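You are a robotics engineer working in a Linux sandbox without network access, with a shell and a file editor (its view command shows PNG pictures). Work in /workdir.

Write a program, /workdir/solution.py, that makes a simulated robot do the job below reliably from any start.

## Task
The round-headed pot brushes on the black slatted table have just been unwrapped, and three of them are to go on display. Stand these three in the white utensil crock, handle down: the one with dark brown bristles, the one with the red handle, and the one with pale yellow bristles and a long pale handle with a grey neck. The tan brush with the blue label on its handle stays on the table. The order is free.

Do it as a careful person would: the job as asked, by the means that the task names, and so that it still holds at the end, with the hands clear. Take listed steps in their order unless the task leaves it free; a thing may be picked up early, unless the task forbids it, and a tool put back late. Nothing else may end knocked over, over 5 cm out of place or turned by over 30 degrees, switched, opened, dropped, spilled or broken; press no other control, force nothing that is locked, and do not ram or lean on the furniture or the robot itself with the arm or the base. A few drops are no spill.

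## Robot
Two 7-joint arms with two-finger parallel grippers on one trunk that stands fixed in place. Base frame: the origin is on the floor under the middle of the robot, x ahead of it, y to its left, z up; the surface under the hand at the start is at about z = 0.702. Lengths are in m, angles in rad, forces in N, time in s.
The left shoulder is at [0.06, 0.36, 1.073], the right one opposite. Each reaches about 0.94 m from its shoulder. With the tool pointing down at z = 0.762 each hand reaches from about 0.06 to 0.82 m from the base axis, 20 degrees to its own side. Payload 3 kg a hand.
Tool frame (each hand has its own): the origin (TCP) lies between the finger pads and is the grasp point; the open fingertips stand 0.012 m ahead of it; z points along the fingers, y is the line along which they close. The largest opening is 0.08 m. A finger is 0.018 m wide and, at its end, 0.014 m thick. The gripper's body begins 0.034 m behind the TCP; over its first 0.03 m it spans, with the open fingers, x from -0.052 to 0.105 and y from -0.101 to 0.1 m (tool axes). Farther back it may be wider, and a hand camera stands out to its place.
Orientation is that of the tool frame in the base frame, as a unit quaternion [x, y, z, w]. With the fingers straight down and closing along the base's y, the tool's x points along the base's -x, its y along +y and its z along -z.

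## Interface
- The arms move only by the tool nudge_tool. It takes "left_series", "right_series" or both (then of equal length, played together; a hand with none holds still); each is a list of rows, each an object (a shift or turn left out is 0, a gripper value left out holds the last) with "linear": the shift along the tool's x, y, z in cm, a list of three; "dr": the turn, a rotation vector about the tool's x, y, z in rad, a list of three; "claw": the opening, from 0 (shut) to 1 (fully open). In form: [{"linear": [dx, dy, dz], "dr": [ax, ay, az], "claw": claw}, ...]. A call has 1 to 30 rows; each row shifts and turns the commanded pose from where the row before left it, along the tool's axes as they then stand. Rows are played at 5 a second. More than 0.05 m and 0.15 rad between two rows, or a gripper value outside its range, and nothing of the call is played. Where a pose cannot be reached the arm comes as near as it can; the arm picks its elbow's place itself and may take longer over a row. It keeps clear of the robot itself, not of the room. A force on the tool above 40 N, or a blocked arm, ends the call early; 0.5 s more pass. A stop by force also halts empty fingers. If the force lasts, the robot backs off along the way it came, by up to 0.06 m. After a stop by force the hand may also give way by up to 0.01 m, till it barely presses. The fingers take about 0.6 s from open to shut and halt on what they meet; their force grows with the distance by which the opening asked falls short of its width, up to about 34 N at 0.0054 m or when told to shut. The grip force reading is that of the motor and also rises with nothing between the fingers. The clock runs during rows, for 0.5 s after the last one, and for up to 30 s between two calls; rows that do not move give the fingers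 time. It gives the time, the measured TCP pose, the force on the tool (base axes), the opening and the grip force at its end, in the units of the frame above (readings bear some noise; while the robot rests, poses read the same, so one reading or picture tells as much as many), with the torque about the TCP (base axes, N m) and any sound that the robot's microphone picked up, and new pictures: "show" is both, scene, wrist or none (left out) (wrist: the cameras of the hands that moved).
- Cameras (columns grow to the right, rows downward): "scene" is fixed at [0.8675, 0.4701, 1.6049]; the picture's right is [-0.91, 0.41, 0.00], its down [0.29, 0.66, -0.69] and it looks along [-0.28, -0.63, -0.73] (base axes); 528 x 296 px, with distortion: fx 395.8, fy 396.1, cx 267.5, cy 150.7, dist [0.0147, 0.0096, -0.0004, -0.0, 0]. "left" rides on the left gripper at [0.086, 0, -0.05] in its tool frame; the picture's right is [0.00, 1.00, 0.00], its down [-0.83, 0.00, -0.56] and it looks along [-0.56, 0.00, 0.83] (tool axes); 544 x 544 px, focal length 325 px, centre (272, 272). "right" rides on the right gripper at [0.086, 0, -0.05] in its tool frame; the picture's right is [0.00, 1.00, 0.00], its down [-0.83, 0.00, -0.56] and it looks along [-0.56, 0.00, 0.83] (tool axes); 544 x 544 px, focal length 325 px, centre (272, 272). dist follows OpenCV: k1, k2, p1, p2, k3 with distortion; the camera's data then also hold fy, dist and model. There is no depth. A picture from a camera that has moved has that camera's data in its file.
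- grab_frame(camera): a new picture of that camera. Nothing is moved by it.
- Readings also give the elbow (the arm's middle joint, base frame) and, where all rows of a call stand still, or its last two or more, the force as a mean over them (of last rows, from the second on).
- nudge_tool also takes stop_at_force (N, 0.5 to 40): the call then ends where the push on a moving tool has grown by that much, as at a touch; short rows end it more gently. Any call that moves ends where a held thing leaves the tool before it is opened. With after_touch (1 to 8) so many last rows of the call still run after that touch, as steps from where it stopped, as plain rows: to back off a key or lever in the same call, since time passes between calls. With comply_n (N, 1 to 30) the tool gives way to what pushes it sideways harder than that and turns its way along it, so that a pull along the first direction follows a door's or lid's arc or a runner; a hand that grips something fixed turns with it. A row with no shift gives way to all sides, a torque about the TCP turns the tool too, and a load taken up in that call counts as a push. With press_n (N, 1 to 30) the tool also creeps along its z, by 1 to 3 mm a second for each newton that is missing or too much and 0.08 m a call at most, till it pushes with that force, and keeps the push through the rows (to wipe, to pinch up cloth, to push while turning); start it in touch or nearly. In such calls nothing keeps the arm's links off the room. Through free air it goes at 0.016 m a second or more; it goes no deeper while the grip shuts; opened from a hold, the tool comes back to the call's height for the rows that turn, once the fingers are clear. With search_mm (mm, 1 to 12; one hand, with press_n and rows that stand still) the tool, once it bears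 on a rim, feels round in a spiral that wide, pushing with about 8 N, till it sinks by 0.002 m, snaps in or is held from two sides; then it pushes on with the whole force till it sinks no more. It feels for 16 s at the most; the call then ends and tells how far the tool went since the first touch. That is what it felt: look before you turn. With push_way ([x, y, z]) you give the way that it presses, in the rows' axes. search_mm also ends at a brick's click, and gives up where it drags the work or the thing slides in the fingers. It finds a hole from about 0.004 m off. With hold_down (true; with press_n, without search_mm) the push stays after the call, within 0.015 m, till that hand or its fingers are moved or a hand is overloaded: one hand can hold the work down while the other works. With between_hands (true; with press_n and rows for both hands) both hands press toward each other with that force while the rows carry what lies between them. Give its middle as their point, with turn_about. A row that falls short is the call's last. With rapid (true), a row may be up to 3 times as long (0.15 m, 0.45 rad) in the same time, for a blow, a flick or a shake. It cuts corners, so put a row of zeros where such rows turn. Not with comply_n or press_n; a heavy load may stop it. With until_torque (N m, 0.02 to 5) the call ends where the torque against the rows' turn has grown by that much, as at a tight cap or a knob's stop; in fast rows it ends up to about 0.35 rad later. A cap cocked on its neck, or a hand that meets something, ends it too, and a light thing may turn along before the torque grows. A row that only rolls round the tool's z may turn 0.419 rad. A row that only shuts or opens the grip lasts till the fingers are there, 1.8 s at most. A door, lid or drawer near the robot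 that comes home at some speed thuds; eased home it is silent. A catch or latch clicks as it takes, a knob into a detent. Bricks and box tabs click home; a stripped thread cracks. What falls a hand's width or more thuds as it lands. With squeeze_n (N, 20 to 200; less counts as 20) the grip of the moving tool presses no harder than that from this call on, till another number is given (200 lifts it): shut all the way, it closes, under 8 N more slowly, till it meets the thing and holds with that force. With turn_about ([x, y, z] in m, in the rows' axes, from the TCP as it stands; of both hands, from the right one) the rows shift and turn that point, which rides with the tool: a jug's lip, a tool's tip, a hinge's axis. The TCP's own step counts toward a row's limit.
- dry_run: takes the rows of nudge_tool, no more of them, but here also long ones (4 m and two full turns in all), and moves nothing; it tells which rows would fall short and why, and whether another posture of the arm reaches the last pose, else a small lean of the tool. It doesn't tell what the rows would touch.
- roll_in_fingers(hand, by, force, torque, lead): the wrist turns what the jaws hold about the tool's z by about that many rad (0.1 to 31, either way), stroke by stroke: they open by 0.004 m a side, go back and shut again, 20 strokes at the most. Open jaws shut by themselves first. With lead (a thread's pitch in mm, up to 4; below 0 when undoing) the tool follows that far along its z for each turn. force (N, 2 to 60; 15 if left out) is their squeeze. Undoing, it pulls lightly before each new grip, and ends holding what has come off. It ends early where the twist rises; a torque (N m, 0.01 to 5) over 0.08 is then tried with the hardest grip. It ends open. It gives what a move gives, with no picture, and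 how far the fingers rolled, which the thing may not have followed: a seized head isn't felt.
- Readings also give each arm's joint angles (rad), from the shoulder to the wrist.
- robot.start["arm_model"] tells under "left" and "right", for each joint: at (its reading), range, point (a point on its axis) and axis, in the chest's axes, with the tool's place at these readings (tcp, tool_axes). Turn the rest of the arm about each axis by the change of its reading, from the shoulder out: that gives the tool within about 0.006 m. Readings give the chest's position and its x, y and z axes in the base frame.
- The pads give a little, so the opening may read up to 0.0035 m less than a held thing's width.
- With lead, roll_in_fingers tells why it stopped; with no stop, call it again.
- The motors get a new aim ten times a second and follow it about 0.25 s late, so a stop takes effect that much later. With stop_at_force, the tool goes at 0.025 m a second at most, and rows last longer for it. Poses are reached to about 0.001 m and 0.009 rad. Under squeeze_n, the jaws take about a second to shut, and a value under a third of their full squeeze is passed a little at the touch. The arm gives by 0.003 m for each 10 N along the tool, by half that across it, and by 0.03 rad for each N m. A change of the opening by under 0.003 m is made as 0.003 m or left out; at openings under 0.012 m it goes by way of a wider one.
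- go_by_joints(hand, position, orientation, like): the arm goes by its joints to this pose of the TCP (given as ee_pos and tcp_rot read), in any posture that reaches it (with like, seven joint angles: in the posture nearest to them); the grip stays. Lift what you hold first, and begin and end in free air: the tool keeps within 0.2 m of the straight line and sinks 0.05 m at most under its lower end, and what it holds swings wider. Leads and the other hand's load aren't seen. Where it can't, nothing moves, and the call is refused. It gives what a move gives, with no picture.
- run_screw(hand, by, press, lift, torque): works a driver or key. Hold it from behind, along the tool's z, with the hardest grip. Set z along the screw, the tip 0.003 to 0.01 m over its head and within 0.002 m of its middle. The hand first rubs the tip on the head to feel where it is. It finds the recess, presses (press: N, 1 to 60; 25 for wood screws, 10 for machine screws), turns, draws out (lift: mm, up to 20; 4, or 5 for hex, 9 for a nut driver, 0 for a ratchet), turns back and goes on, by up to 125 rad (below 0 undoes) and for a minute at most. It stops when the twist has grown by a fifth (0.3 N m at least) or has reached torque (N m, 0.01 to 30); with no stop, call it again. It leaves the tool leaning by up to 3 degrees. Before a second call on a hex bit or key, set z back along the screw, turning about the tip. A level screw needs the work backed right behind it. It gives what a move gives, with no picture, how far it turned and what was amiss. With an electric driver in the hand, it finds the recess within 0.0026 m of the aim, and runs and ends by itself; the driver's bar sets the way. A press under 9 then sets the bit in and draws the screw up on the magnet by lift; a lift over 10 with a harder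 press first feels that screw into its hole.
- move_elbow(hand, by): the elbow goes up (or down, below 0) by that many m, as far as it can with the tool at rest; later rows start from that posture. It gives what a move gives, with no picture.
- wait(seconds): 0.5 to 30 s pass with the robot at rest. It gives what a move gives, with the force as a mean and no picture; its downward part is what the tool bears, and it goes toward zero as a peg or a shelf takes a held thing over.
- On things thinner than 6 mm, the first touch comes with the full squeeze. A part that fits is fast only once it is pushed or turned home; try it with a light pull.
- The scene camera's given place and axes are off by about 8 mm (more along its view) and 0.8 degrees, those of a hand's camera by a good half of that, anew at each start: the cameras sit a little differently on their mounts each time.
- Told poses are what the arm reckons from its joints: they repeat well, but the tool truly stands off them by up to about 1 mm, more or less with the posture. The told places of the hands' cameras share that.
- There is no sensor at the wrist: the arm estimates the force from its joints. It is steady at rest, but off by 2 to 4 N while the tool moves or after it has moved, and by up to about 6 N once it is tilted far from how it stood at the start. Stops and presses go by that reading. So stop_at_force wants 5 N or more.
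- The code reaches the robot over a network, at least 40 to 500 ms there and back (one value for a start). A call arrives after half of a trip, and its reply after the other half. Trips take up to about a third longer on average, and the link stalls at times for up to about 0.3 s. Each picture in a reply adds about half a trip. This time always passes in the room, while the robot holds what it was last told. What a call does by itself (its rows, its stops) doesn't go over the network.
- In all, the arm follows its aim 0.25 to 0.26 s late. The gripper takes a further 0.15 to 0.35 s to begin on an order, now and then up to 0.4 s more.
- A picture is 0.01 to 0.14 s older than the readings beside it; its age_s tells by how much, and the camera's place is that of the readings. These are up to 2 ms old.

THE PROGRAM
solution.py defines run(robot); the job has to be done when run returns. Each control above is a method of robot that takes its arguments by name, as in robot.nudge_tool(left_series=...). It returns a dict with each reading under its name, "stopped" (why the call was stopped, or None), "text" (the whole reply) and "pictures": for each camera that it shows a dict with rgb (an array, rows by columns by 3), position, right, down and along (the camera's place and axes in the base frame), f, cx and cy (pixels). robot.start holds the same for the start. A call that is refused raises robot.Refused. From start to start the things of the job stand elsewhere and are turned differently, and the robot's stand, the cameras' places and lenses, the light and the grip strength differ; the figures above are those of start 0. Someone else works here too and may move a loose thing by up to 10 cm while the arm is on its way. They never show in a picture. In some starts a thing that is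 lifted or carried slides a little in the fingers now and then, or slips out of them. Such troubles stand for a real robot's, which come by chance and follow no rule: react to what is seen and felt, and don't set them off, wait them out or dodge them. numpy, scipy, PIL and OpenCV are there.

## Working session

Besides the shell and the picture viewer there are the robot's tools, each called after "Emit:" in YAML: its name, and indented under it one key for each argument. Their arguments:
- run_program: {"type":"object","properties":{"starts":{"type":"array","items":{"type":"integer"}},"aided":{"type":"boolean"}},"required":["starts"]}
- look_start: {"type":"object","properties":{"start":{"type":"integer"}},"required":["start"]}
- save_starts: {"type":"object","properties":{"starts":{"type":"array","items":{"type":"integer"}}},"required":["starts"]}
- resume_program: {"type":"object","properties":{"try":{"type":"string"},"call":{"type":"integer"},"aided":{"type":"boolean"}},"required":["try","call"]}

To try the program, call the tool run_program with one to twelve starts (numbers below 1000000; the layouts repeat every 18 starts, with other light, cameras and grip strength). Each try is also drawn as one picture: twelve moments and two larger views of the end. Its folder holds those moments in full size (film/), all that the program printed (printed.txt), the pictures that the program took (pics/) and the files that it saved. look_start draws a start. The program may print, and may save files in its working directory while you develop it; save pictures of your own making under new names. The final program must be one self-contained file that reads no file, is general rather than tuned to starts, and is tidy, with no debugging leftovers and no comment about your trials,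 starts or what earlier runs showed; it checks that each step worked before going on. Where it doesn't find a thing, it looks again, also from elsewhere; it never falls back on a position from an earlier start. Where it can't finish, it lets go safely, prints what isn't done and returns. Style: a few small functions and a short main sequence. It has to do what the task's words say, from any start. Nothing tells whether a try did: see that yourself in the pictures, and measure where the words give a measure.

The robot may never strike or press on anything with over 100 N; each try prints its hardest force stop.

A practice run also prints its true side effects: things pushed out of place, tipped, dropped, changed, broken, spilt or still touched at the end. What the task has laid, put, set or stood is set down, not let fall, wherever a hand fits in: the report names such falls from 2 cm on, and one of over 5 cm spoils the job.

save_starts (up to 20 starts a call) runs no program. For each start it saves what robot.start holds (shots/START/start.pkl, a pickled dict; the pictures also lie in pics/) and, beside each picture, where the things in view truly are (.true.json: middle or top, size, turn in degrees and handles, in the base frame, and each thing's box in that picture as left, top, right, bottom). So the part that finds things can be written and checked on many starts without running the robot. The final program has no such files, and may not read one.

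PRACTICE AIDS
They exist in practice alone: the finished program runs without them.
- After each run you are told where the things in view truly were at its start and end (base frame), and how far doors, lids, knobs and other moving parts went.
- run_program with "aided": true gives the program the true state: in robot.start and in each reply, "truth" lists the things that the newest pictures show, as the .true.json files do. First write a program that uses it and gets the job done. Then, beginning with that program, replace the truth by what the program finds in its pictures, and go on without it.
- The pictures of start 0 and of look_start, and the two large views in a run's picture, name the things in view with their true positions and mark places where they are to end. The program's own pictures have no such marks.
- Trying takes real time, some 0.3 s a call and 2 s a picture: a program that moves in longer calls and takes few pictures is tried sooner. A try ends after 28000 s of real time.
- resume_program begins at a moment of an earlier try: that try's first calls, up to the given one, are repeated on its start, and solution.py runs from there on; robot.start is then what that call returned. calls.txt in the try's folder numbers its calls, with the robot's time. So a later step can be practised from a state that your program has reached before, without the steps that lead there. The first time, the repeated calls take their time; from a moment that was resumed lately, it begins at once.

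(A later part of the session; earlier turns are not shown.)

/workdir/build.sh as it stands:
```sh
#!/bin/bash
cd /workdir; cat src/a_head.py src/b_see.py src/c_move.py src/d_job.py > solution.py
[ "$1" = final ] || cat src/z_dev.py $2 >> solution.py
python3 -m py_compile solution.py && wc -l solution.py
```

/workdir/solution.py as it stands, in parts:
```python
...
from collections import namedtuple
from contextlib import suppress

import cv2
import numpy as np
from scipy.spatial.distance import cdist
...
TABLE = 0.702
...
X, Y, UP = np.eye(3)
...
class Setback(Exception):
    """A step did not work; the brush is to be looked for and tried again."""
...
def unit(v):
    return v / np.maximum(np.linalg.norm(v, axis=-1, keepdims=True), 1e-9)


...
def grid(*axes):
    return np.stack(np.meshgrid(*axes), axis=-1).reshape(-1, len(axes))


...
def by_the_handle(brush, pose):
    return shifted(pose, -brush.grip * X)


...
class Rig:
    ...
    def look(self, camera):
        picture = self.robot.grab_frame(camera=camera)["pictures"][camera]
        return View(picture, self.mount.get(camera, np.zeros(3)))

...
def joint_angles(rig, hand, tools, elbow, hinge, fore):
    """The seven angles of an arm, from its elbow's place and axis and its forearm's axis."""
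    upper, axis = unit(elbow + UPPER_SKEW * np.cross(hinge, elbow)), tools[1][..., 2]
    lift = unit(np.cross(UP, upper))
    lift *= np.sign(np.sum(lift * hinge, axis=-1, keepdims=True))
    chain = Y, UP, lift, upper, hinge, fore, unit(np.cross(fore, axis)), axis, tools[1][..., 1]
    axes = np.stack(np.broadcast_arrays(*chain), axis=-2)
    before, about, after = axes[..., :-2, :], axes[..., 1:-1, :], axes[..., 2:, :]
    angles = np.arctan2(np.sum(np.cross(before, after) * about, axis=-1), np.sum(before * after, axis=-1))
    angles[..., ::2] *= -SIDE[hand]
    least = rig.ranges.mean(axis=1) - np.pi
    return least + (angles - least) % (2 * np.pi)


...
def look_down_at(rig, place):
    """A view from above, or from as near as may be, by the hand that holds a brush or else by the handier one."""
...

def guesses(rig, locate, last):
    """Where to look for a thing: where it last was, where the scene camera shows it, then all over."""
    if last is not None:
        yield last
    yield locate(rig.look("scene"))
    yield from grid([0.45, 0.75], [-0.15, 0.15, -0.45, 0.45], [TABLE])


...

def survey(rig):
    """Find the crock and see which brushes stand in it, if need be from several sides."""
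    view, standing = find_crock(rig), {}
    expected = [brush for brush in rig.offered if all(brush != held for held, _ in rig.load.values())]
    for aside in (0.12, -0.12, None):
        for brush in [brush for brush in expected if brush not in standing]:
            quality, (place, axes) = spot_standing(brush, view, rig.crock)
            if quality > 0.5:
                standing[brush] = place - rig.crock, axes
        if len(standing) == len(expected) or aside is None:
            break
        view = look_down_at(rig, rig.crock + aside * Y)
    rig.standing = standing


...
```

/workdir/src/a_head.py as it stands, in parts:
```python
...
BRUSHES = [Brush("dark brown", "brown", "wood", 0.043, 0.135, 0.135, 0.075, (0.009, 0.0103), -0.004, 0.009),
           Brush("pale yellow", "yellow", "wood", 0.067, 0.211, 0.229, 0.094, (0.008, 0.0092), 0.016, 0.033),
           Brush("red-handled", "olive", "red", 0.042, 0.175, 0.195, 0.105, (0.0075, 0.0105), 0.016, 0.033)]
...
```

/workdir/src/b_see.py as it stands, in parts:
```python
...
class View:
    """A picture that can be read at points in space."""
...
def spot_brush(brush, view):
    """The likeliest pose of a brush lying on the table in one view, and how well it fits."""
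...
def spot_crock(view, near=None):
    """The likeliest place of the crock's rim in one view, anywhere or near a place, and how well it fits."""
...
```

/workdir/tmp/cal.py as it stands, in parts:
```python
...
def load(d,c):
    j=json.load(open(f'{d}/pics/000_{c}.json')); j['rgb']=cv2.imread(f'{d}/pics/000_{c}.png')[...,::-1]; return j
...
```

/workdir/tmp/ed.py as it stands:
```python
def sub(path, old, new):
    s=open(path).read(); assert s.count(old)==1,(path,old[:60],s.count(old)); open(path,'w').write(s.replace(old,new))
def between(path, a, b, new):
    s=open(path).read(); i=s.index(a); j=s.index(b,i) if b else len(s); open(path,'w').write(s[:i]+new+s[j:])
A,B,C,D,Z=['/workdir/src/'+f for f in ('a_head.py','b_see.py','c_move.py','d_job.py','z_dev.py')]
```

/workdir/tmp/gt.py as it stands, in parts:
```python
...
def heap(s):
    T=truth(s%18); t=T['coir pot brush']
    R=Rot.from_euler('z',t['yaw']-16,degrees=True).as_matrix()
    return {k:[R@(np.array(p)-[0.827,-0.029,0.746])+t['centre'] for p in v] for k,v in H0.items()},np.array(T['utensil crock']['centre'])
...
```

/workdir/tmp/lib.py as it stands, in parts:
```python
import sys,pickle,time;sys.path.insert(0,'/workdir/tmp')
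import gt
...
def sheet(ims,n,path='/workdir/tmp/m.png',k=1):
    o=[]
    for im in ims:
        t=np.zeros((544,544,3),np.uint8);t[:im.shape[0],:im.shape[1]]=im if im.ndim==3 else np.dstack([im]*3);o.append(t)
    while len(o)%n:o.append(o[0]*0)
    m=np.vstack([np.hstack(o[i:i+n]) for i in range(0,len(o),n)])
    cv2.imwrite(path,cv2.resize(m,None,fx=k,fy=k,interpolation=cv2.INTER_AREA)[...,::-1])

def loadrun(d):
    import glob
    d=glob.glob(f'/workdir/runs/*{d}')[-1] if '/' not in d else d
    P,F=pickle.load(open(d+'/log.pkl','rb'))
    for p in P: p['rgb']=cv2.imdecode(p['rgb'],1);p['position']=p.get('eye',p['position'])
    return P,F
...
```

Emit:
run_program:
  starts: [1804,1817,1813,1800,1802,1805,1803,1811,1816,1801,1815,1812]

```text
start 1804: the program ran to its end; ended at 247 s after 120 calls; force stops 0; side effects: none; picture: runs/017_start1804/film.png
truly, at the start (base frame, m): coir pot brush middle [0.827, 0.021, 0.746], turned 16.0 degrees; utensil crock middle [0.541, -0.09, 0.782], turned -141.0 degrees; nylon pot brush middle [0.798, -0.052, 0.739], turned 4.0 degrees; red-handled pot brush middle [0.806, 0.001, 0.716], turned 21.0 degrees; sauce ladle sleeve middle [0.649, -0.285, 0.709]
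truly, at the end (base frame, m): coir pot brush middle [0.543, -0.101, 0.8], turned -59.0 degrees; utensil crock middle [0.541, -0.09, 0.782], turned -141.0 degrees; nylon pot brush middle [0.522, -0.051, 0.842], turned 109.0 degrees; red-handled pot brush middle [0.572, -0.067, 0.827], turned 41.0 degrees
All three brushes stand in the crock.

start 1817: the program ran to its end; ended at 259 s after 121 calls; force stops 0; side effects: none; picture: runs/017_start1817/film.png
truly, at the start (base frame, m): coir pot brush middle [0.827, -0.029, 0.746], turned 16.0 degrees; utensil crock middle [0.432, -0.133, 0.782], turned -77.0 degrees; nylon pot brush middle [0.798, -0.102, 0.739], turned 4.0 degrees; red-handled pot brush middle [0.806, -0.049, 0.716], turned 21.0 degrees
truly, at the end (base frame, m): coir pot brush middle [0.432, -0.116, 0.799], turned 94.0 degrees; utensil crock middle [0.432, -0.133, 0.782], turned -77.0 degrees; nylon pot brush middle [0.401, -0.164, 0.843], turned -130.0 degrees; red-handled pot brush middle [0.467, -0.146, 0.826], turned -48.0 degrees
All three brushes stand in the crock.

start 1813: the program ran to its end; ended at 256 s after 120 calls; force stops 0; side effects: none; picture: runs/017_start1813/film.png
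truly, at the start (base frame, m): coir pot brush middle [0.777, 0.021, 0.746], turned 16.0 degrees; utensil crock middle [0.436, 0.013, 0.782], turned 60.0 degrees; nylon pot brush middle [0.748, -0.052, 0.739], turned 4.0 degrees; red-handled pot brush middle [0.756, 0.001, 0.716], turned 21.0 degrees; sauce ladle sleeve middle [0.599, -0.285, 0.709]; laundry brush middle [0.775, -0.289, 0.738], turned 5.0 degrees; flat brush sleeve middle [0.678, -0.35, 0.71]; flat brush middle [0.681, -0.351, 0.715], turned -11.0 degrees; laundry brush sleeve middle [0.772, -0.289, 0.718]; flat brush middle [0.678, -0.35, 0.706], turned -12.0 degrees; laundry brush middle [0.777, -0.288, 0.714], turned 2.0 degrees
truly, at the end (base frame, m): coir pot brush middle [0.437, 0.03, 0.799], turned 68.0 degrees; utensil crock middle [0.436, 0.013, 0.782], turned 60.0 degrees; nylon pot brush middle [0.403, -0.015, 0.842], turned -148.0 degrees; red-handled pot brush middle [0.46, -0.021, 0.827], turned -110.0 degrees
All three brushes stand in the crock.

start 1800: the program ran to its end; ended at 262 s after 120 calls; force stops 0; side effects: none; picture: runs/017_start1800/film.png
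truly, at the start (base frame, m): coir pot brush middle [0.827, -0.029, 0.746], turned 16.0 degrees; utensil crock middle [0.476, -0.051, 0.782], turned -22.0 degrees; nylon pot brush middle [0.798, -0.102, 0.739], turned 4.0 degrees; red-handled pot brush middle [0.806, -0.049, 0.716], turned 21.0 degrees; sauce ladle sleeve middle [0.649, -0.335, 0.709]
truly, at the end (base frame, m): coir pot brush middle [0.471, -0.066, 0.799], turned -101.0 degrees; utensil crock middle [0.476, -0.051, 0.782], turned -22.0 degrees; nylon pot brush middle [0.456, -0.013, 0.843], turned 119.0 degrees; red-handled pot brush middle [0.514, -0.046, 0.827], turned 12.0 degrees
All three brushes stand in the crock.

start 1802: the program ran to its end; ended at 291 s after 120 calls; force stops 0; side effects: none; picture: runs/017_start1802/film.png
truly, at the start (base frame, m): coir pot brush middle [0.679, 0.127, 0.746], turned 106.0 degrees; utensil crock middle [0.693, -0.19, 0.782], turned -43.0 degrees; nylon pot brush middle [0.752, 0.098, 0.739], turned 94.0 degrees; red-handled pot brush middle [0.699, 0.106, 0.716], turned 111.0 degrees
truly, at the end (base frame, m): coir pot brush middle [0.692, -0.174, 0.799], turned 93.0 degrees; utensil crock middle [0.693, -0.19, 0.782], turned -43.0 degrees; nylon pot brush middle [0.715, -0.227, 0.843], turned -61.0 degrees; red-handled pot brush middle [0.658, -0.208, 0.828], turned -148.0 degrees
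All three brushes stand in the crock.

start 1805: the program ran to its end; ended at 264 s after 121 calls; force stops 0; side effects: none; picture: runs/017_start1805/film.png
truly, at the start (base frame, m): coir pot brush middle [0.64, 0.6, 0.746], turned 61.0 degrees; utensil crock middle [0.532, 0.028, 0.782], turned 66.0 degrees; nylon pot brush middle [0.672, 0.528, 0.739], turned 49.0 degrees; red-handled pot brush middle [0.64, 0.571, 0.716], turned 66.0 degrees
truly, at the end (base frame, m): coir pot brush middle [0.527, 0.045, 0.799], turned 98.0 degrees; utensil crock middle [0.532, 0.028, 0.782], turned 66.0 degrees; nylon pot brush middle [0.569, 0.007, 0.842], turned -28.0 degrees; red-handled pot brush middle [0.505, 0.0, 0.827], turned -131.0 degrees
All three brushes stand in the crock.

start 1803: the program ran to its end; ended at 269 s after 122 calls; force stops 0; side effects: none; picture: runs/017_start1803/film.png
truly, at the start (base frame, m): coir pot brush middle [0.827, 0.021, 0.746], turned 16.0 degrees; utensil crock middle [0.421, -0.153, 0.782], turned 70.0 degrees; nylon pot brush middle [0.798, -0.052, 0.739], turned 4.0 degrees; red-handled pot brush middle [0.806, 0.001, 0.716], turned 21.0 degrees; sauce ladle sleeve middle [0.649, -0.285, 0.709]
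truly, at the end (base frame, m): coir pot brush middle [0.421, -0.138, 0.799], turned 80.0 degrees; utensil crock middle [0.421, -0.153, 0.782], turned 70.0 degrees; nylon pot brush middle [0.391, -0.185, 0.843], turned -129.0 degrees; red-handled pot brush middle [0.454, -0.174, 0.827], turned -31.0 degrees
All three brushes stand in the crock.

start 1811: the program ran to its end; ended at 249 s after 122 calls; force stops 0; side effects: none; picture: runs/017_start1811/film.png
truly, at the start (base frame, m): coir pot brush middle [0.827, 0.021, 0.746], turned 16.0 degrees; utensil crock middle [0.476, -0.028, 0.782], turned 168.0 degrees; nylon pot brush middle [0.798, -0.052, 0.739], turned 4.0 degrees; red-handled pot brush middle [0.806, 0.001, 0.716], turned 21.0 degrees; sauce ladle sleeve middle [0.649, -0.285, 0.709]; flat brush sleeve middle [0.728, -0.35, 0.71]; laundry brush middle [0.825, -0.289, 0.738], turned 5.0 degrees; laundry brush sleeve middle [0.822, -0.289, 0.718]; laundry brush middle [0.827, -0.288, 0.714], turned 2.0 degrees
truly, at the end (base frame, m): coir pot brush middle [0.472, -0.012, 0.799], turned 109.0 degrees; utensil crock middle [0.476, -0.028, 0.782], turned 168.0 degrees; nylon pot brush middle [0.457, -0.067, 0.843], turned -110.0 degrees; red-handled pot brush middle [0.511, -0.041, 0.826], turned -3.0 degrees
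All three brushes stand in the crock.

start 1816: the program ran to its end; ended at 268 s after 121 calls; force stops 0; side effects: none; picture: runs/017_start1816/film.png
truly, at the start (base frame, m): coir pot brush middle [0.827, 0.021, 0.746], turned 16.0 degrees; utensil crock middle [0.409, -0.142, 0.782], turned -65.0 degrees; nylon pot brush middle [0.798, -0.052, 0.739], turned 4.0 degrees; red-handled pot brush middle [0.806, 0.001, 0.716], turned 21.0 degrees; sauce ladle sleeve middle [0.649, -0.285, 0.709]
truly, at the end (base frame, m): coir pot brush middle [0.411, -0.126, 0.799], turned 87.0 degrees; utensil crock middle [0.409, -0.142, 0.782], turned -65.0 degrees; nylon pot brush middle [0.384, -0.177, 0.842], turned -130.0 degrees; red-handled pot brush middle [0.449, -0.149, 0.827], turned -4.0 degrees
All three brushes stand in the crock.

start 1801: the program ran to its end; ended at 323 s after 141 calls; force stops 0; side effects: none; picture: runs/017_start1801/film.png
truly, at the start (base frame, m): coir pot brush middle [0.827, 0.021, 0.746], turned 16.0 degrees; utensil crock middle [0.38, -0.284, 0.782], turned 86.0 degrees; nylon pot brush middle [0.798, -0.052, 0.739], turned 4.0 degrees; red-handled pot brush middle [0.806, 0.001, 0.716], turned 21.0 degrees
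truly, at the end (base frame, m): coir pot brush middle [0.394, -0.278, 0.799], turned 17.0 degrees; utensil crock middle [0.38, -0.284, 0.782], turned 86.0 degrees; nylon pot brush middle [0.371, -0.326, 0.843], turned -97.0 degrees; red-handled pot brush middle [0.354, -0.254, 0.827], turned 134.0 degrees
All three brushes stand in the crock.

start 1815: the program ran to its end; ended at 282 s after 120 calls; force stops 0; side effects: none; picture: runs/017_start1815/film.png
truly, at the start (base frame, m): coir pot brush middle [0.777, 0.171, 0.746], turned 16.0 degrees; utensil crock middle [0.295, -0.169, 0.782], turned 126.0 degrees; nylon pot brush middle [0.748, 0.098, 0.739], turned 4.0 degrees; red-handled pot brush middle [0.756, 0.151, 0.716], turned 21.0 degrees; sauce ladle sleeve middle [0.599, -0.135, 0.709]; flat brush sleeve middle [0.678, -0.2, 0.71]; laundry brush middle [0.775, -0.139, 0.738], turned 5.0 degrees; laundry brush sleeve middle [0.772, -0.139, 0.718]
truly, at the end (base frame, m): coir pot brush middle [0.306, -0.165, 0.8], turned 11.0 degrees; utensil crock middle [0.295, -0.169, 0.782], turned 126.0 degrees; nylon pot brush middle [0.257, -0.148, 0.843], turned 153.0 degrees; red-handled pot brush middle [0.302, -0.208, 0.827], turned -80.0 degrees
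All three brushes stand in the crock.

start 1812: the program ran to its end; ended at 323 s after 158 calls; force stops 0; side effects: none; picture: runs/017_start1812/film.png
truly, at the start (base frame, m): coir pot brush middle [0.777, 0.071, 0.746], turned 16.0 degrees; utensil crock middle [0.431, -0.039, 0.782], turned 64.0 degrees; nylon pot brush middle [0.748, -0.002, 0.739], turned 4.0 degrees; red-handled pot brush middle [0.756, 0.051, 0.716], turned 21.0 degrees; laundry brush middle [0.775, -0.239, 0.738], turned 5.0 degrees
truly, at the end (base frame, m): coir pot brush middle [0.434, -0.022, 0.799], turned 79.0 degrees; utensil crock middle [0.431, -0.039, 0.782], turned 64.0 degrees; nylon pot brush middle [0.398, -0.067, 0.842], turned -142.0 degrees; red-handled pot brush middle [0.464, -0.062, 0.827], turned -34.0 degrees
Setback with the red-handled brush: it slipped out of the fingers.
Setback with the red-handled brush: it slipped out of the fingers.
All three brushes stand in the crock.
```

View /workdir/runs/017_start1801/film.png

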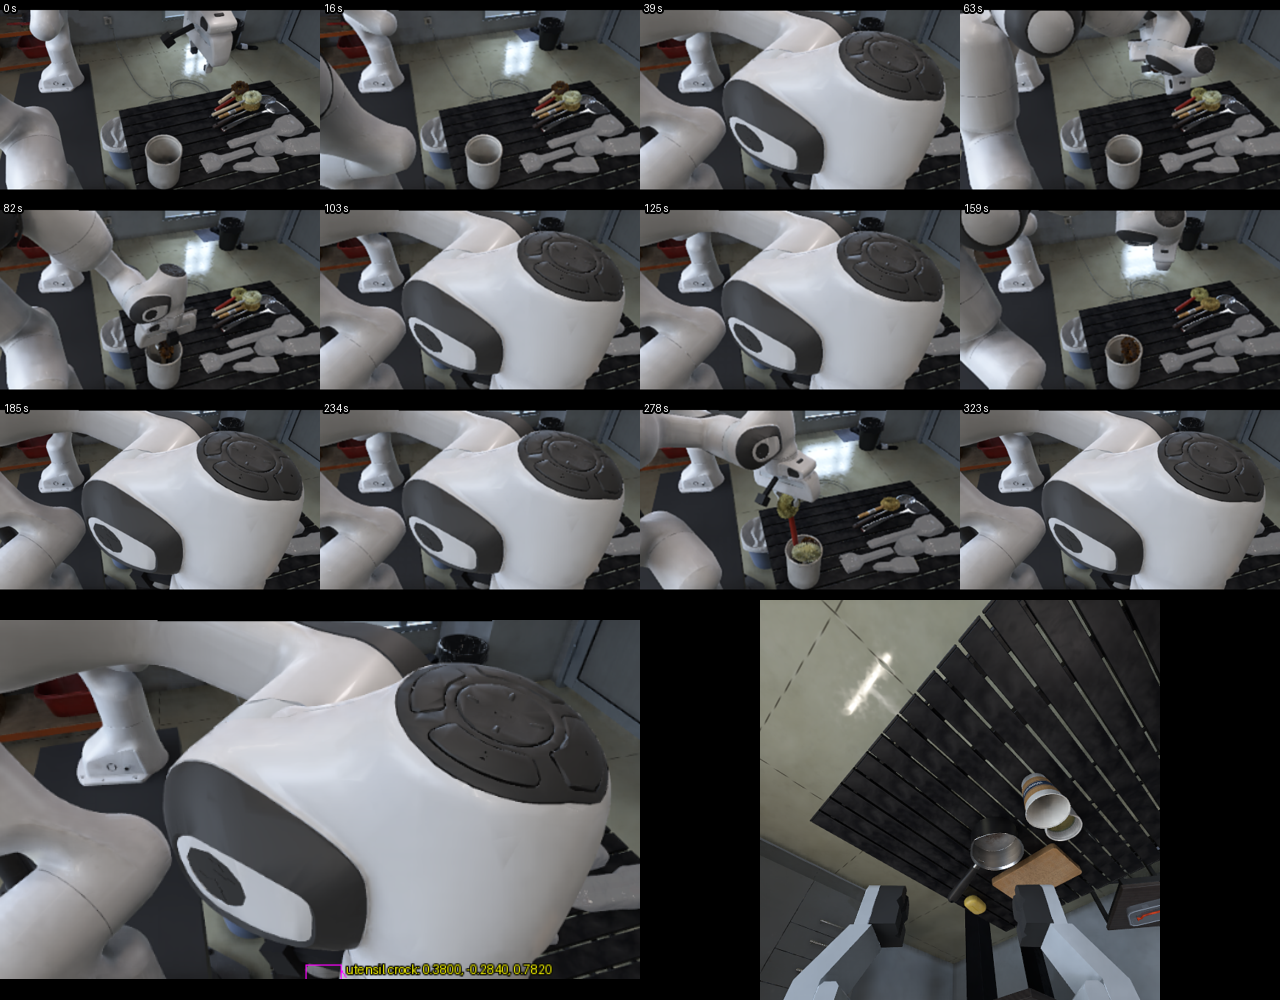

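```bash
cd /workdir && cut -c1-150 runs/017_start1801/calls.txt | head -150; ls runs/017_start1801/pics | head -100 | tr '\n' ' '
```

```text
1 1.2 s grab_frame
2 4.5 s go_by_joints
3 6.8 s go_by_joints
4 6.8 s grab_frame
5 8.0 s grab_frame
6 12.5 s go_by_joints
7 15.8 s go_by_joints
8 15.9 s grab_frame
9 19.8 s go_by_joints
10 23.5 s go_by_joints
11 23.6 s grab_frame
12 25.9 s nudge_tool
13 28.0 s go_by_joints
14 28.1 s grab_frame
15 29.9 s go_by_joints
16 29.9 s grab_frame
17 32.4 s go_by_joints
18 38.7 s nudge_tool
19 38.8 s grab_frame
20 41.8 s nudge_tool
21 43.4 s nudge_tool
22 45.1 s nudge_tool
23 46.5 s nudge_tool
24 51.6 s go_by_joints
25 52.8 s nudge_tool
26 55.3 s go_by_joints
27 55.3 s grab_frame
28 56.8 s nudge_tool
29 56.9 s grab_frame
30 58.3 s nudge_tool
31 60.9 s nudge_tool
32 63.2 s nudge_tool
33 64.8 s nudge_tool
34 66.0 s nudge_tool
35 69.4 s go_by_joints
36 73.0 s go_by_joints
37 73.1 s grab_frame
38 76.6 s nudge_tool
39 76.7 s grab_frame
40 82.3 s nudge_tool
41 85.2 s nudge_tool
42 86.7 s nudge_tool
43 88.1 s nudge_tool
44 91.0 s go_by_joints
45 95.0 s go_by_joints
46 95.1 s grab_frame
47 96.4 s grab_frame
48 103.1 s go_by_joints
49 103.2 s grab_frame
50 109.1 s go_by_joints
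51 109.2 s grab_frame
52 111.4 s nudge_tool
53 114.1 s go_by_joints
54 114.2 s grab_frame
55 115.8 s go_by_joints
56 115.9 s grab_frame
57 118.0 s go_by_joints
58 125.5 s nudge_tool
59 125.6 s grab_frame
60 128.7 s nudge_tool
61 130.2 s nudge_tool
62 132.2 s nudge_tool
63 134.5 s nudge_tool
64 139.8 s go_by_joints
65 141.4 s nudge_tool
66 144.3 s go_by_joints
67 144.4 s grab_frame
68 146.1 s nudge_tool
69 146.2 s grab_frame
70 147.5 s nudge_tool
71 150.1 s nudge_tool
72 152.5 s nudge_tool
73 154.0 s nudge_tool
74 155.2 s nudge_tool
75 158.8 s go_by_joints
76 161.3 s go_by_joints
77 161.3 s grab_frame
78 166.2 s nudge_tool
79 166.2 s grab_frame
80 172.0 s nudge_tool
81 174.8 s nudge_tool
82 176.4 s nudge_tool
83 177.7 s nudge_tool
84 179.9 s go_by_joints
85 183.9 s go_by_joints
86 183.9 s grab_frame
87 185.5 s grab_frame
88 190.4 s go_by_joints
89 193.9 s go_by_joints
90 193.9 s grab_frame
91 197.9 s go_by_joints
92 201.8 s go_by_joints
93 201.9 s grab_frame
94 206.5 s go_by_joints
95 209.8 s go_by_joints
96 209.9 s grab_frame
97 214.0 s go_by_joints
98 215.6 s nudge_tool
99 218.7 s go_by_joints
100 218.7 s grab_frame
101 220.4 s go_by_joints
102 220.5 s grab_frame
103 222.4 s go_by_joints
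104 234.0 s nudge_tool
105 234.1 s grab_frame
106 237.5 s nudge_tool
107 239.1 s nudge_tool
108 240.9 s nudge_tool
109 243.0 s nudge_tool
110 248.2 s go_by_joints
111 250.0 s nudge_tool
112 252.9 s go_by_joints
113 252.9 s grab_frame
114 254.4 s nudge_tool
115 254.5 s grab_frame
116 255.9 s nudge_tool
117 258.4 s nudge_tool
118 260.4 s nudge_tool
119 262.0 s nudge_tool
120 263.2 s nudge_tool
121 266.9 s go_by_joints
122 269.4 s go_by_joints
123 269.5 s grab_frame
124 278.1 s nudge_tool
125 278.1 s grab_frame
126 283.8 s nudge_tool
127 286.5 s nudge_tool
128 288.0 s nudge_tool
129 289.4 s nudge_tool
130 292.2 s go_by_joints
131 296.3 s go_by_joints
132 296.4 s grab_frame
133 297.8 s grab_frame
134 303.0 s go_by_joints
135 307.1 s go_by_joints
136 307.2 s grab_frame
137 312.5 s go_by_joints
138 316.2 s go_by_joints
139 316.3 s grab_frame
140 319.2 s nudge_tool
141 322.9 s go_by_joints
000_left.json 000_left.png 000_right.json 000_right.png 000_scene.json 000_scene.png 001_scene.json 001_scene.png 005_left.json 005_left.png 006_scene.json 006_scene.png 010_right.json 010_right.png 014_left.json 014_left.png 017_left.json 017_left.png 020_left.json 020_left.png 024_left.json 024_left.png 034_right.json 034_right.png 037_right.json 037_right.png 047_right.json 047_right.png 050_right.json 050_right.png 060_left.json 060_left.png 061_scene.json 061_scene.png 064_left.json 064_left.png 067_left.json 067_left.png 070_left.json 070_left.png 073_left.json 073_left.png 077_left.json 077_left.png 087_right.json 087_right.png 089_right.json 089_right.png 099_right.json 099_right.png 101_right.json 101_right.png 110_left.json 110_left.png 111_scene.json 111_scene.png 114_right.json 114_right.png 118_left.json 118_left.png 122_right.json 122_right.png 126_left.json 126_left.png 128_left.json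 128_left.png 132_left.json 132_left.png 142_right.json 142_right.png 144_right.json 144_right.png 153_right.json 153_right.png 156_right.json 156_right.png 164_left.json 164_left.png 165_scene.json 165_scene.png 168_right.json 168_right.png 172_left.json 172_left.png 
```

```bash
cd /workdir && python3 - <<'E'
import sys,json;sys.path.insert(0,'/workdir/tmp')
from lib import *
d='runs/017_start1801/pics/'
ims=[]
for n in ['005_left','010_right','014_left','060_left','064_left','110_left','114_right','118_left','122_right','164_left','168_right','172_left']:
    p=json.load(open(d+n+'.json'));p={k:np.array(v) if isinstance(v,list) else v for k,v in p.items()};p['rgb']=cv2.imread(d+n+'.png')[...,::-1].copy()
    v=View(p);q,c=spot_crock(v);print(n,p['position'],round(q,2),c)
    im=p['rgb'].copy();cv2.putText(im,f'{n} {q:.2f}',(5,20),0,.7,(0,255,0),2);ims.append(im)
sheet(ims,4,k=.7)
E
```

```text
005_left [ 0.257 -0.28   1.17 ] 0.57 [ 0.375 -0.283  0.862]
010_right [-0.168 -0.954  1.169] 0.15 [ 0.294 -0.876  0.862]
014_left [ 0.253 -0.151  1.171] 0.77 [ 0.375 -0.281  0.862]
060_left [ 0.246 -0.281  1.17 ] 0.63 [ 0.375 -0.282  0.862]
064_left [0.051 0.728 1.17 ] 0.13 [0.186 0.826 0.862]
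110_left [ 0.244 -0.284  1.17 ] 0.54 [ 0.374 -0.282  0.862]
114_right [-0.198 -0.954  1.169] 0.09 [ 0.678 -0.743  0.862]
118_left [ 0.254 -0.151  1.171] 0.8 [ 0.375 -0.28   0.862]
122_right [ 0.554 -0.15   1.169] 0.21 [ 0.728 -0.076  0.862]
164_left [ 0.247 -0.286  1.171] 0.35 [ 0.375 -0.282  0.862]
168_right [0.082 0.145 1.169] 0.11 [0.519 0.502 0.862]
172_left [ 0.254 -0.151  1.169] 0.63 [ 0.377 -0.28   0.862]
```

View /workdir/tmp/m.png

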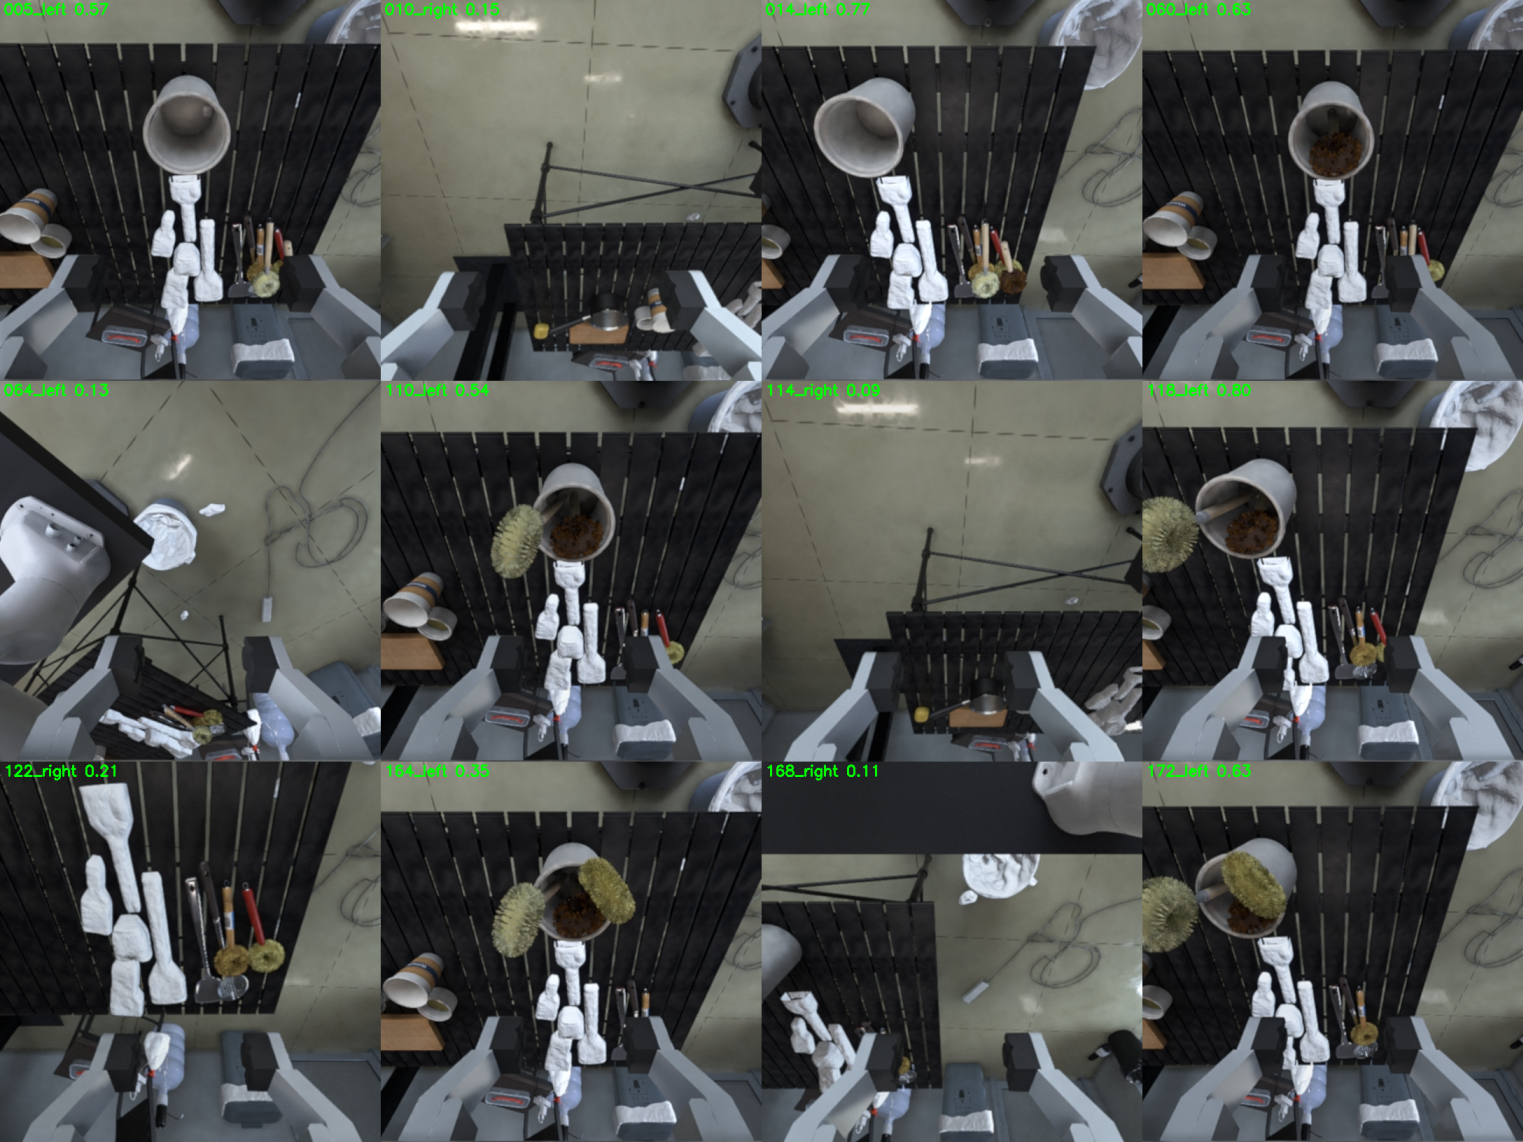

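```bash
cd /workdir && cat > tmp/t18.py <<'E'
import sys,json,glob;sys.path.insert(0,'/workdir/tmp')
from lib import *
from multiprocessing import Pool
def load(f):
    p=json.load(open(f[:-4]+'.json'));p={k:np.array(v) if isinstance(v,list) else v for k,v in p.items()};p['rgb']=cv2.imread(f)[...,::-1].copy();return p
def job(f):
    s=int(f.split('start')[1].split('/')[0]);H,c=gt.heap(s);v=View(load(f));o=[]
    q,p=spot_crock(v);o.append((q,np.linalg.norm(p[:2]-c[:2])))
    for b,k in zip(BRUSHES,['coir','nylon','red']):
        q,p=spot_brush(b,v);o.append((q,np.linalg.norm(p[0][:2]-H[k][1][:2])))
    return f,o
fs=sorted(glob.glob('runs/017_*/pics/*scene.png')+glob.glob('runs/014_*/pics/*scene.png')+glob.glob('runs/010_*/pics/000_scene.png'))
cv2.setNumThreads(1)
with Pool(4) as P: R=P.map(job,fs)
pickle.dump(R,open('tmp/t18.pkl','wb'))
for i,n in enumerate(['crock','coir','nylon','red']):
    print(n,'good',np.sort([round(o[i][0],2) for f,o in R if o[i][1]<.1])[:25])
    print(n,'junk',np.sort([round(o[i][0],2) for f,o in R if o[i][1]>=.1])[::-1][:25])
for f,o in R:
    if '000_' in f: print(f[5:20],' '.join(f'{q:.2f}/{int(e*1000):4d}' for q,e in o))
E
nproc; OMP_NUM_THREADS=1 OPENBLAS_NUM_THREADS=1 timeout 560 python3 tmp/t18.py
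```

```text
2
crock good [0.18 0.19 0.2  0.22 0.22 0.22 0.23 0.24 0.25 0.25 0.25 0.25 0.26 0.26 0.27 0.28 0.29 0.29 0.29 0.3  0.3  0.3  0.3  0.3  0.3 ]
crock junk [0.44 0.43 0.43 0.43 0.43 0.29 0.28 0.27 0.18 0.17 0.17 0.16 0.15 0.15 0.15 0.13 0.12 0.12]
coir good [0.34 0.65 0.74 0.76 0.76 0.76 0.76 0.77 0.77 0.77 0.78 0.78 0.78 0.78 0.78 0.79 0.79 0.79 0.79 0.79 0.79 0.79 0.8  0.8  0.8 ]
coir junk [0.55 0.52 0.5  0.49 0.48 0.47 0.47 0.47 0.45 0.45 0.45 0.45 0.43 0.43 0.43 0.43 0.42 0.42 0.41 0.4  0.4  0.4  0.39 0.39 0.39]
nylon good [0.24 0.26 0.27 0.32 0.34 0.34 0.34 0.34 0.37 0.38 0.61 0.67 0.67 0.67 0.68 0.68 0.68 0.69 0.69 0.69 0.69 0.7  0.7  0.71 0.71]
nylon junk [0.45 0.43 0.42 0.41 0.39 0.37 0.37 0.36 0.36 0.35 0.35 0.31 0.28 0.26 0.23 0.22 0.22 0.2  0.2  0.17]
red good [0.11 0.11 0.12 0.23 0.27 0.28 0.29 0.32 0.33 0.33 0.34 0.34 0.34 0.35 0.36 0.36 0.36 0.36 0.37 0.37 0.37 0.38 0.38 0.38 0.38]
red junk [0.4  0.4  0.4  0.34 0.   0.   0.   0.  ]
010_start360/pi 0.34/  17 0.86/  19 0.83/  22 0.39/  14
010_start362/pi 0.54/   7 0.90/  15 0.82/  11 0.46/   9
010_start366/pi 0.54/  15 0.80/   2 0.78/  14 0.42/  14
010_start367/pi 0.25/  16 0.78/  13 0.68/  12 0.36/   7
010_start368/pi 0.49/  21 0.86/  25 0.82/  27 0.42/  20
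010_start370/pi 0.63/  24 0.79/  24 0.78/  22 0.34/  22
010_start371/pi 0.46/   4 0.81/  16 0.91/  18 0.41/  10
010_start372/pi 0.61/   4 0.89/  14 0.82/   3 0.40/  14
010_start373/pi 0.42/  16 0.80/  19 0.61/  29 0.40/   9
010_start374/pi 0.37/  43 0.84/   8 0.69/  16 0.23/  50
010_start376/pi 0.35/  15 0.76/  31 0.72/  16 0.40/  13
010_start377/pi 0.27/ 721 0.65/  14 0.67/   5 0.47/  10
014_start123457 0.57/  13 0.79/  14 0.79/  16 0.43/  18
014_start17011/ 0.56/   7 0.86/  34 0.86/  11 0.39/  26
014_start199/pi 0.22/  31 0.82/  17 0.76/  24 0.44/  23
014_start205/pi 0.55/  16 0.85/  47 0.79/  36 0.41/  20
014_start23456/ 0.54/   3 0.89/  11 0.87/  15 0.43/  13
014_start250001 0.33/  20 0.87/  27 0.79/  27 0.40/  20
014_start370/pi 0.63/  24 0.79/  24 0.78/  22 0.34/  22
014_start372/pi 0.61/   4 0.89/  15 0.81/   3 0.40/  15
014_start40404/ 0.30/  24 0.77/  25 0.81/  17 0.50/  16
014_start5003/p 0.43/ 730 0.79/   9 0.69/   8 0.41/   4
014_start77777/ 0.18/ 390 0.86/  41 0.81/  45 0.36/  30
014_start987654 0.55/   6 0.86/  21 0.69/  13 0.40/ 106
017_start1800/p 0.30/  21 0.91/  27 0.72/  20 0.47/  16
017_start1801/p 0.42/  11 0.84/  24 0.85/  27 0.38/  34
017_start1802/p 0.37/  11 0.84/  10 0.80/  11 0.48/   3
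017_start1803/p 0.58/   5 0.88/  13 0.83/   4 0.37/   3
017_start1804/p 0.56/  12 0.78/  14 0.77/  10 0.28/  67
017_start1805/p 0.71/  21 0.76/  53 0.77/  34 0.37/  31
017_start1811/p 0.24/  22 0.79/  38 0.71/  14 0.54/  11
017_start1812/p 0.44/  17 0.87/  36 0.87/  19 0.55/  16
017_start1813/p 0.37/  29 0.85/  31 0.81/  21 0.48/  21
017_start1815/p 0.51/  16 0.89/  19 0.85/  11 0.55/  15
017_start1816/p 0.29/  13 0.82/  17 0.77/   6 0.54/   9
017_start1817/p 0.48/  11 0.89/   2 0.85/  12 0.40/   4
```

```bash
cd /workdir && python3 - <<'E'
import pickle
for f,o in pickle.load(open('tmp/t18.pkl','rb')):
    if max(e for q,e in o)>.3: print(f[5:],' '.join(f'{q:.2f}/{int(e*1000):4d}' for q,e in o))
E
for d in runs/017_*; do echo $d $(ls $d/pics | grep -c png); done
```

```text
010_start377/pics/000_scene.png 0.27/ 721 0.65/  14 0.67/   5 0.47/  10
014_start123457/pics/055_scene.png 0.49/  13 0.29/ 757 0.79/  16 0.76/  17
014_start123457/pics/102_scene.png 0.40/  13 0.32/ 763 0.26/ 558 0.69/  20
014_start17011/pics/055_scene.png 0.63/   6 0.38/ 853 0.81/  11 0.62/  13
014_start17011/pics/154_scene.png 0.58/   6 0.43/ 797 0.34/  94 0.58/  13
014_start17011/pics/199_scene.png 0.47/   6 0.43/ 797 0.23/ 762 0.34/ 700
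014_start199/pics/056_scene.png 0.30/  34 0.30/ 688 0.77/  25 0.69/  24
014_start199/pics/106_scene.png 0.27/  34 0.34/  59 0.28/ 849 0.66/  30
014_start205/pics/055_scene.png 0.55/  17 0.37/1039 0.73/  34 0.56/  12
014_start205/pics/103_scene.png 0.53/  17 0.40/ 598 0.42/ 684 0.60/  14
014_start23456/pics/104_scene.png 0.36/   4 0.38/ 375 0.37/  94 0.62/   7
014_start250001/pics/006_scene.png 0.12/ 472 0.16/ 148 0.24/  82 0.11/  95
014_start250001/pics/055_scene.png 0.12/ 406 0.19/ 154 0.26/  64 0.11/  81
014_start250001/pics/103_scene.png 0.13/ 439 0.21/ 132 0.22/ 217 0.12/  91
014_start370/pics/055_scene.png 0.60/  24 0.36/ 626 0.78/  25 0.64/  20
014_start370/pics/102_scene.png 0.58/  23 0.49/ 621 0.35/ 705 0.65/  21
014_start372/pics/055_scene.png 0.45/   5 0.47/ 480 0.74/   1 0.56/   6
014_start372/pics/126_scene.png 0.41/   6 0.43/ 713 0.34/  74 0.59/  16
014_start40404/pics/056_scene.png 0.28/ 703 0.39/ 896 0.81/  16 0.66/  13
014_start40404/pics/127_scene.png 0.29/ 703 0.37/ 896 0.35/ 624 0.72/   6
014_start5003/pics/000_scene.png 0.43/ 730 0.79/   9 0.69/   8 0.41/   4
014_start5003/pics/001_scene.png 0.43/ 730 0.77/   9 0.67/   8 0.40/   4
014_start5003/pics/010_scene.png 0.43/ 730 0.74/   9 0.68/   9 0.40/   4
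014_start5003/pics/058_scene.png 0.43/ 730 0.35/1022 0.69/  10 0.54/   1
014_start5003/pics/104_scene.png 0.44/ 730 0.38/1022 0.34/  83 0.62/   0
014_start77777/pics/000_scene.png 0.18/ 390 0.86/  41 0.81/  45 0.36/  30
014_start77777/pics/057_scene.png 0.22/  40 0.33/ 708 0.88/  43 0.71/  29
014_start77777/pics/104_scene.png 0.26/  26 0.32/ 725 0.43/ 695 0.73/  26
014_start987654/pics/055_scene.png 0.55/   7 0.40/ 567 0.77/  13 0.60/  11
014_start987654/pics/105_scene.png 0.47/   7 0.45/ 576 0.39/ 688 0.59/  12
017_start1800/pics/055_scene.png 0.29/  14 0.45/ 559 0.71/  19 0.68/  18
017_start1800/pics/102_scene.png 0.31/  13 0.45/ 534 0.37/ 657 0.68/  17
017_start1801/pics/006_scene.png 0.15/ 460 0.00/1261 0.17/ 960 0.00/1254
017_start1801/pics/061_scene.png 0.15/ 458 0.00/1261 0.20/1024 0.00/1254
017_start1801/pics/111_scene.png 0.16/ 458 0.00/1261 0.22/1016 0.00/1254
017_start1801/pics/165_scene.png 0.15/ 459 0.00/1261 0.20/ 911 0.00/1254
017_start1803/pics/056_scene.png 0.49/   5 0.32/1069 0.77/   7 0.53/   6
017_start1803/pics/103_scene.png 0.39/   2 0.40/1081 0.32/  76 0.60/   9
017_start1804/pics/055_scene.png 0.44/  11 0.45/ 460 0.80/  15 0.60/   8
017_start1804/pics/102_scene.png 0.42/   9 0.47/ 489 0.37/ 533 0.60/  21
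017_start1805/pics/057_scene.png 0.80/  20 0.39/ 612 0.71/  37 0.50/  30
017_start1805/pics/105_scene.png 0.82/  22 0.38/ 607 0.45/ 108 0.56/  28
017_start1811/pics/054_scene.png 0.17/ 741 0.43/ 920 0.72/  12 0.71/  10
017_start1811/pics/101_scene.png 0.17/ 742 0.42/ 921 0.31/ 829 0.68/   7
017_start1812/pics/055_scene.png 0.32/  14 0.39/ 606 0.82/  19 0.76/  12
017_start1812/pics/102_scene.png 0.28/  13 0.39/ 605 0.36/ 782 0.71/   8
017_start1813/pics/056_scene.png 0.25/  30 0.42/ 671 0.79/  20 0.66/  20
017_start1813/pics/102_scene.png 0.20/  32 0.34/ 719 0.27/  75 0.67/  21
017_start1815/pics/057_scene.png 0.49/  15 0.35/ 778 0.85/   9 0.72/  14
017_start1815/pics/105_scene.png 0.47/  14 0.52/ 775 0.34/  65 0.73/  15
017_start1816/pics/056_scene.png 0.36/  12 0.39/ 980 0.76/   5 0.72/   7
017_start1816/pics/103_scene.png 0.34/  13 0.39/ 980 0.36/ 841 0.68/   3
017_start1817/pics/055_scene.png 0.43/   8 0.50/ 486 0.73/  25 0.54/   6
017_start1817/pics/103_scene.png 0.47/   8 0.48/ 485 0.41/ 722 0.60/   7
runs/017_start1800 35
runs/017_start1801 42
runs/017_start1802 35
runs/017_start1803 35
runs/017_start1804 35
runs/017_start1805 35
runs/017_start1811 35
runs/017_start1812 45
runs/017_start1813 35
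runs/017_start1815 35
runs/017_start1816 35
runs/017_start1817 35
```

```bash
cd /workdir/tmp && cp ../solution.py sol_017.py && python3 - <<'E'
from ed import *
between(D,'def guesses','def survey','''def guesses(rig, spot, last):
    """Where a thing may be: where it was last seen, and where the scene camera shows or showed it."""
    if last is not None:
        yield last
    yield from (found for quality, found in map(spot, (rig.look("scene"), rig.overview)) if quality > 0.23)


def search(rig, spot, places, good):
    """Look at these places, then all over the table, until the thing is seen well; its fit, the thing and the view."""
    sightings = []
    for place in chain(places, grid([0.45, 0.75], [-0.15, 0.15, -0.45, 0.45], [TABLE])):
        view = look_down_at(rig, place)
        sightings.append((*spot(view), view))
        if sightings[-1][0] > good:
            break
    return max(sightings, key=lambda sighting: sighting[0])


def find_crock(rig):
    """Find the crock with a hand's camera; the view."""
    quality, place, view = search(rig, spot_crock, guesses(rig, spot_crock, rig.crock), 0.38)
    if quality < 0.3:
        raise Setback("the crock was not found")
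    rig.crock = place
    return view


def find_brush(rig, brush):
    """Find a brush on the table with a hand's camera; the view, or None if it is nowhere to be seen."""
    spot = partial(spot_brush, brush)
    places = (by_the_handle(brush, pose)[0] for pose in guesses(rig, spot, rig.lying.get(brush)))
    quality, pose, view = search(rig, spot, places, 0.65)
    if quality < 0.56:
        print(f"The {brush.name} brush was not found on the table.")
        return None
    rig.lying[brush] = pose
    return view


''')
sub(A,'from contextlib import suppress\n','from contextlib import suppress\nfrom functools import partial\nfrom itertools import chain\n')
sub(C,'''    chain = Y, UP, lift, upper, hinge, fore, unit(np.cross(fore, axis)), axis, tools[1][..., 1]
    axes = np.stack(np.broadcast_arrays(*chain), axis=-2)''','''    joints = Y, UP, lift, upper, hinge, fore, unit(np.cross(fore, axis)), axis, tools[1][..., 1]
    axes = np.stack(np.broadcast_arrays(*joints), axis=-2)''')
E
cd .. && ./build.sh final && awk 'length>120' solution.py; python3 - <<'E'
import cv2,glob,numpy as np
ims=[]
for d in sorted(glob.glob('/workdir/runs/017_*')):
    f=[f for f in sorted(glob.glob(d+'/pics/*.png')) if 'scene' not in f][-1]
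    im=cv2.imread(f);cv2.putText(im,d[-4:],(5,25),0,.9,(0,255,0),2);ims.append(cv2.resize(im,None,fx=.7,fy=.7,interpolation=cv2.INTER_AREA))
cv2.imwrite('/workdir/tmp/m.png',np.vstack([np.hstack(ims[i:i+4]) for i in (0,4,8)]))
E
```

```text
791 solution.py
```

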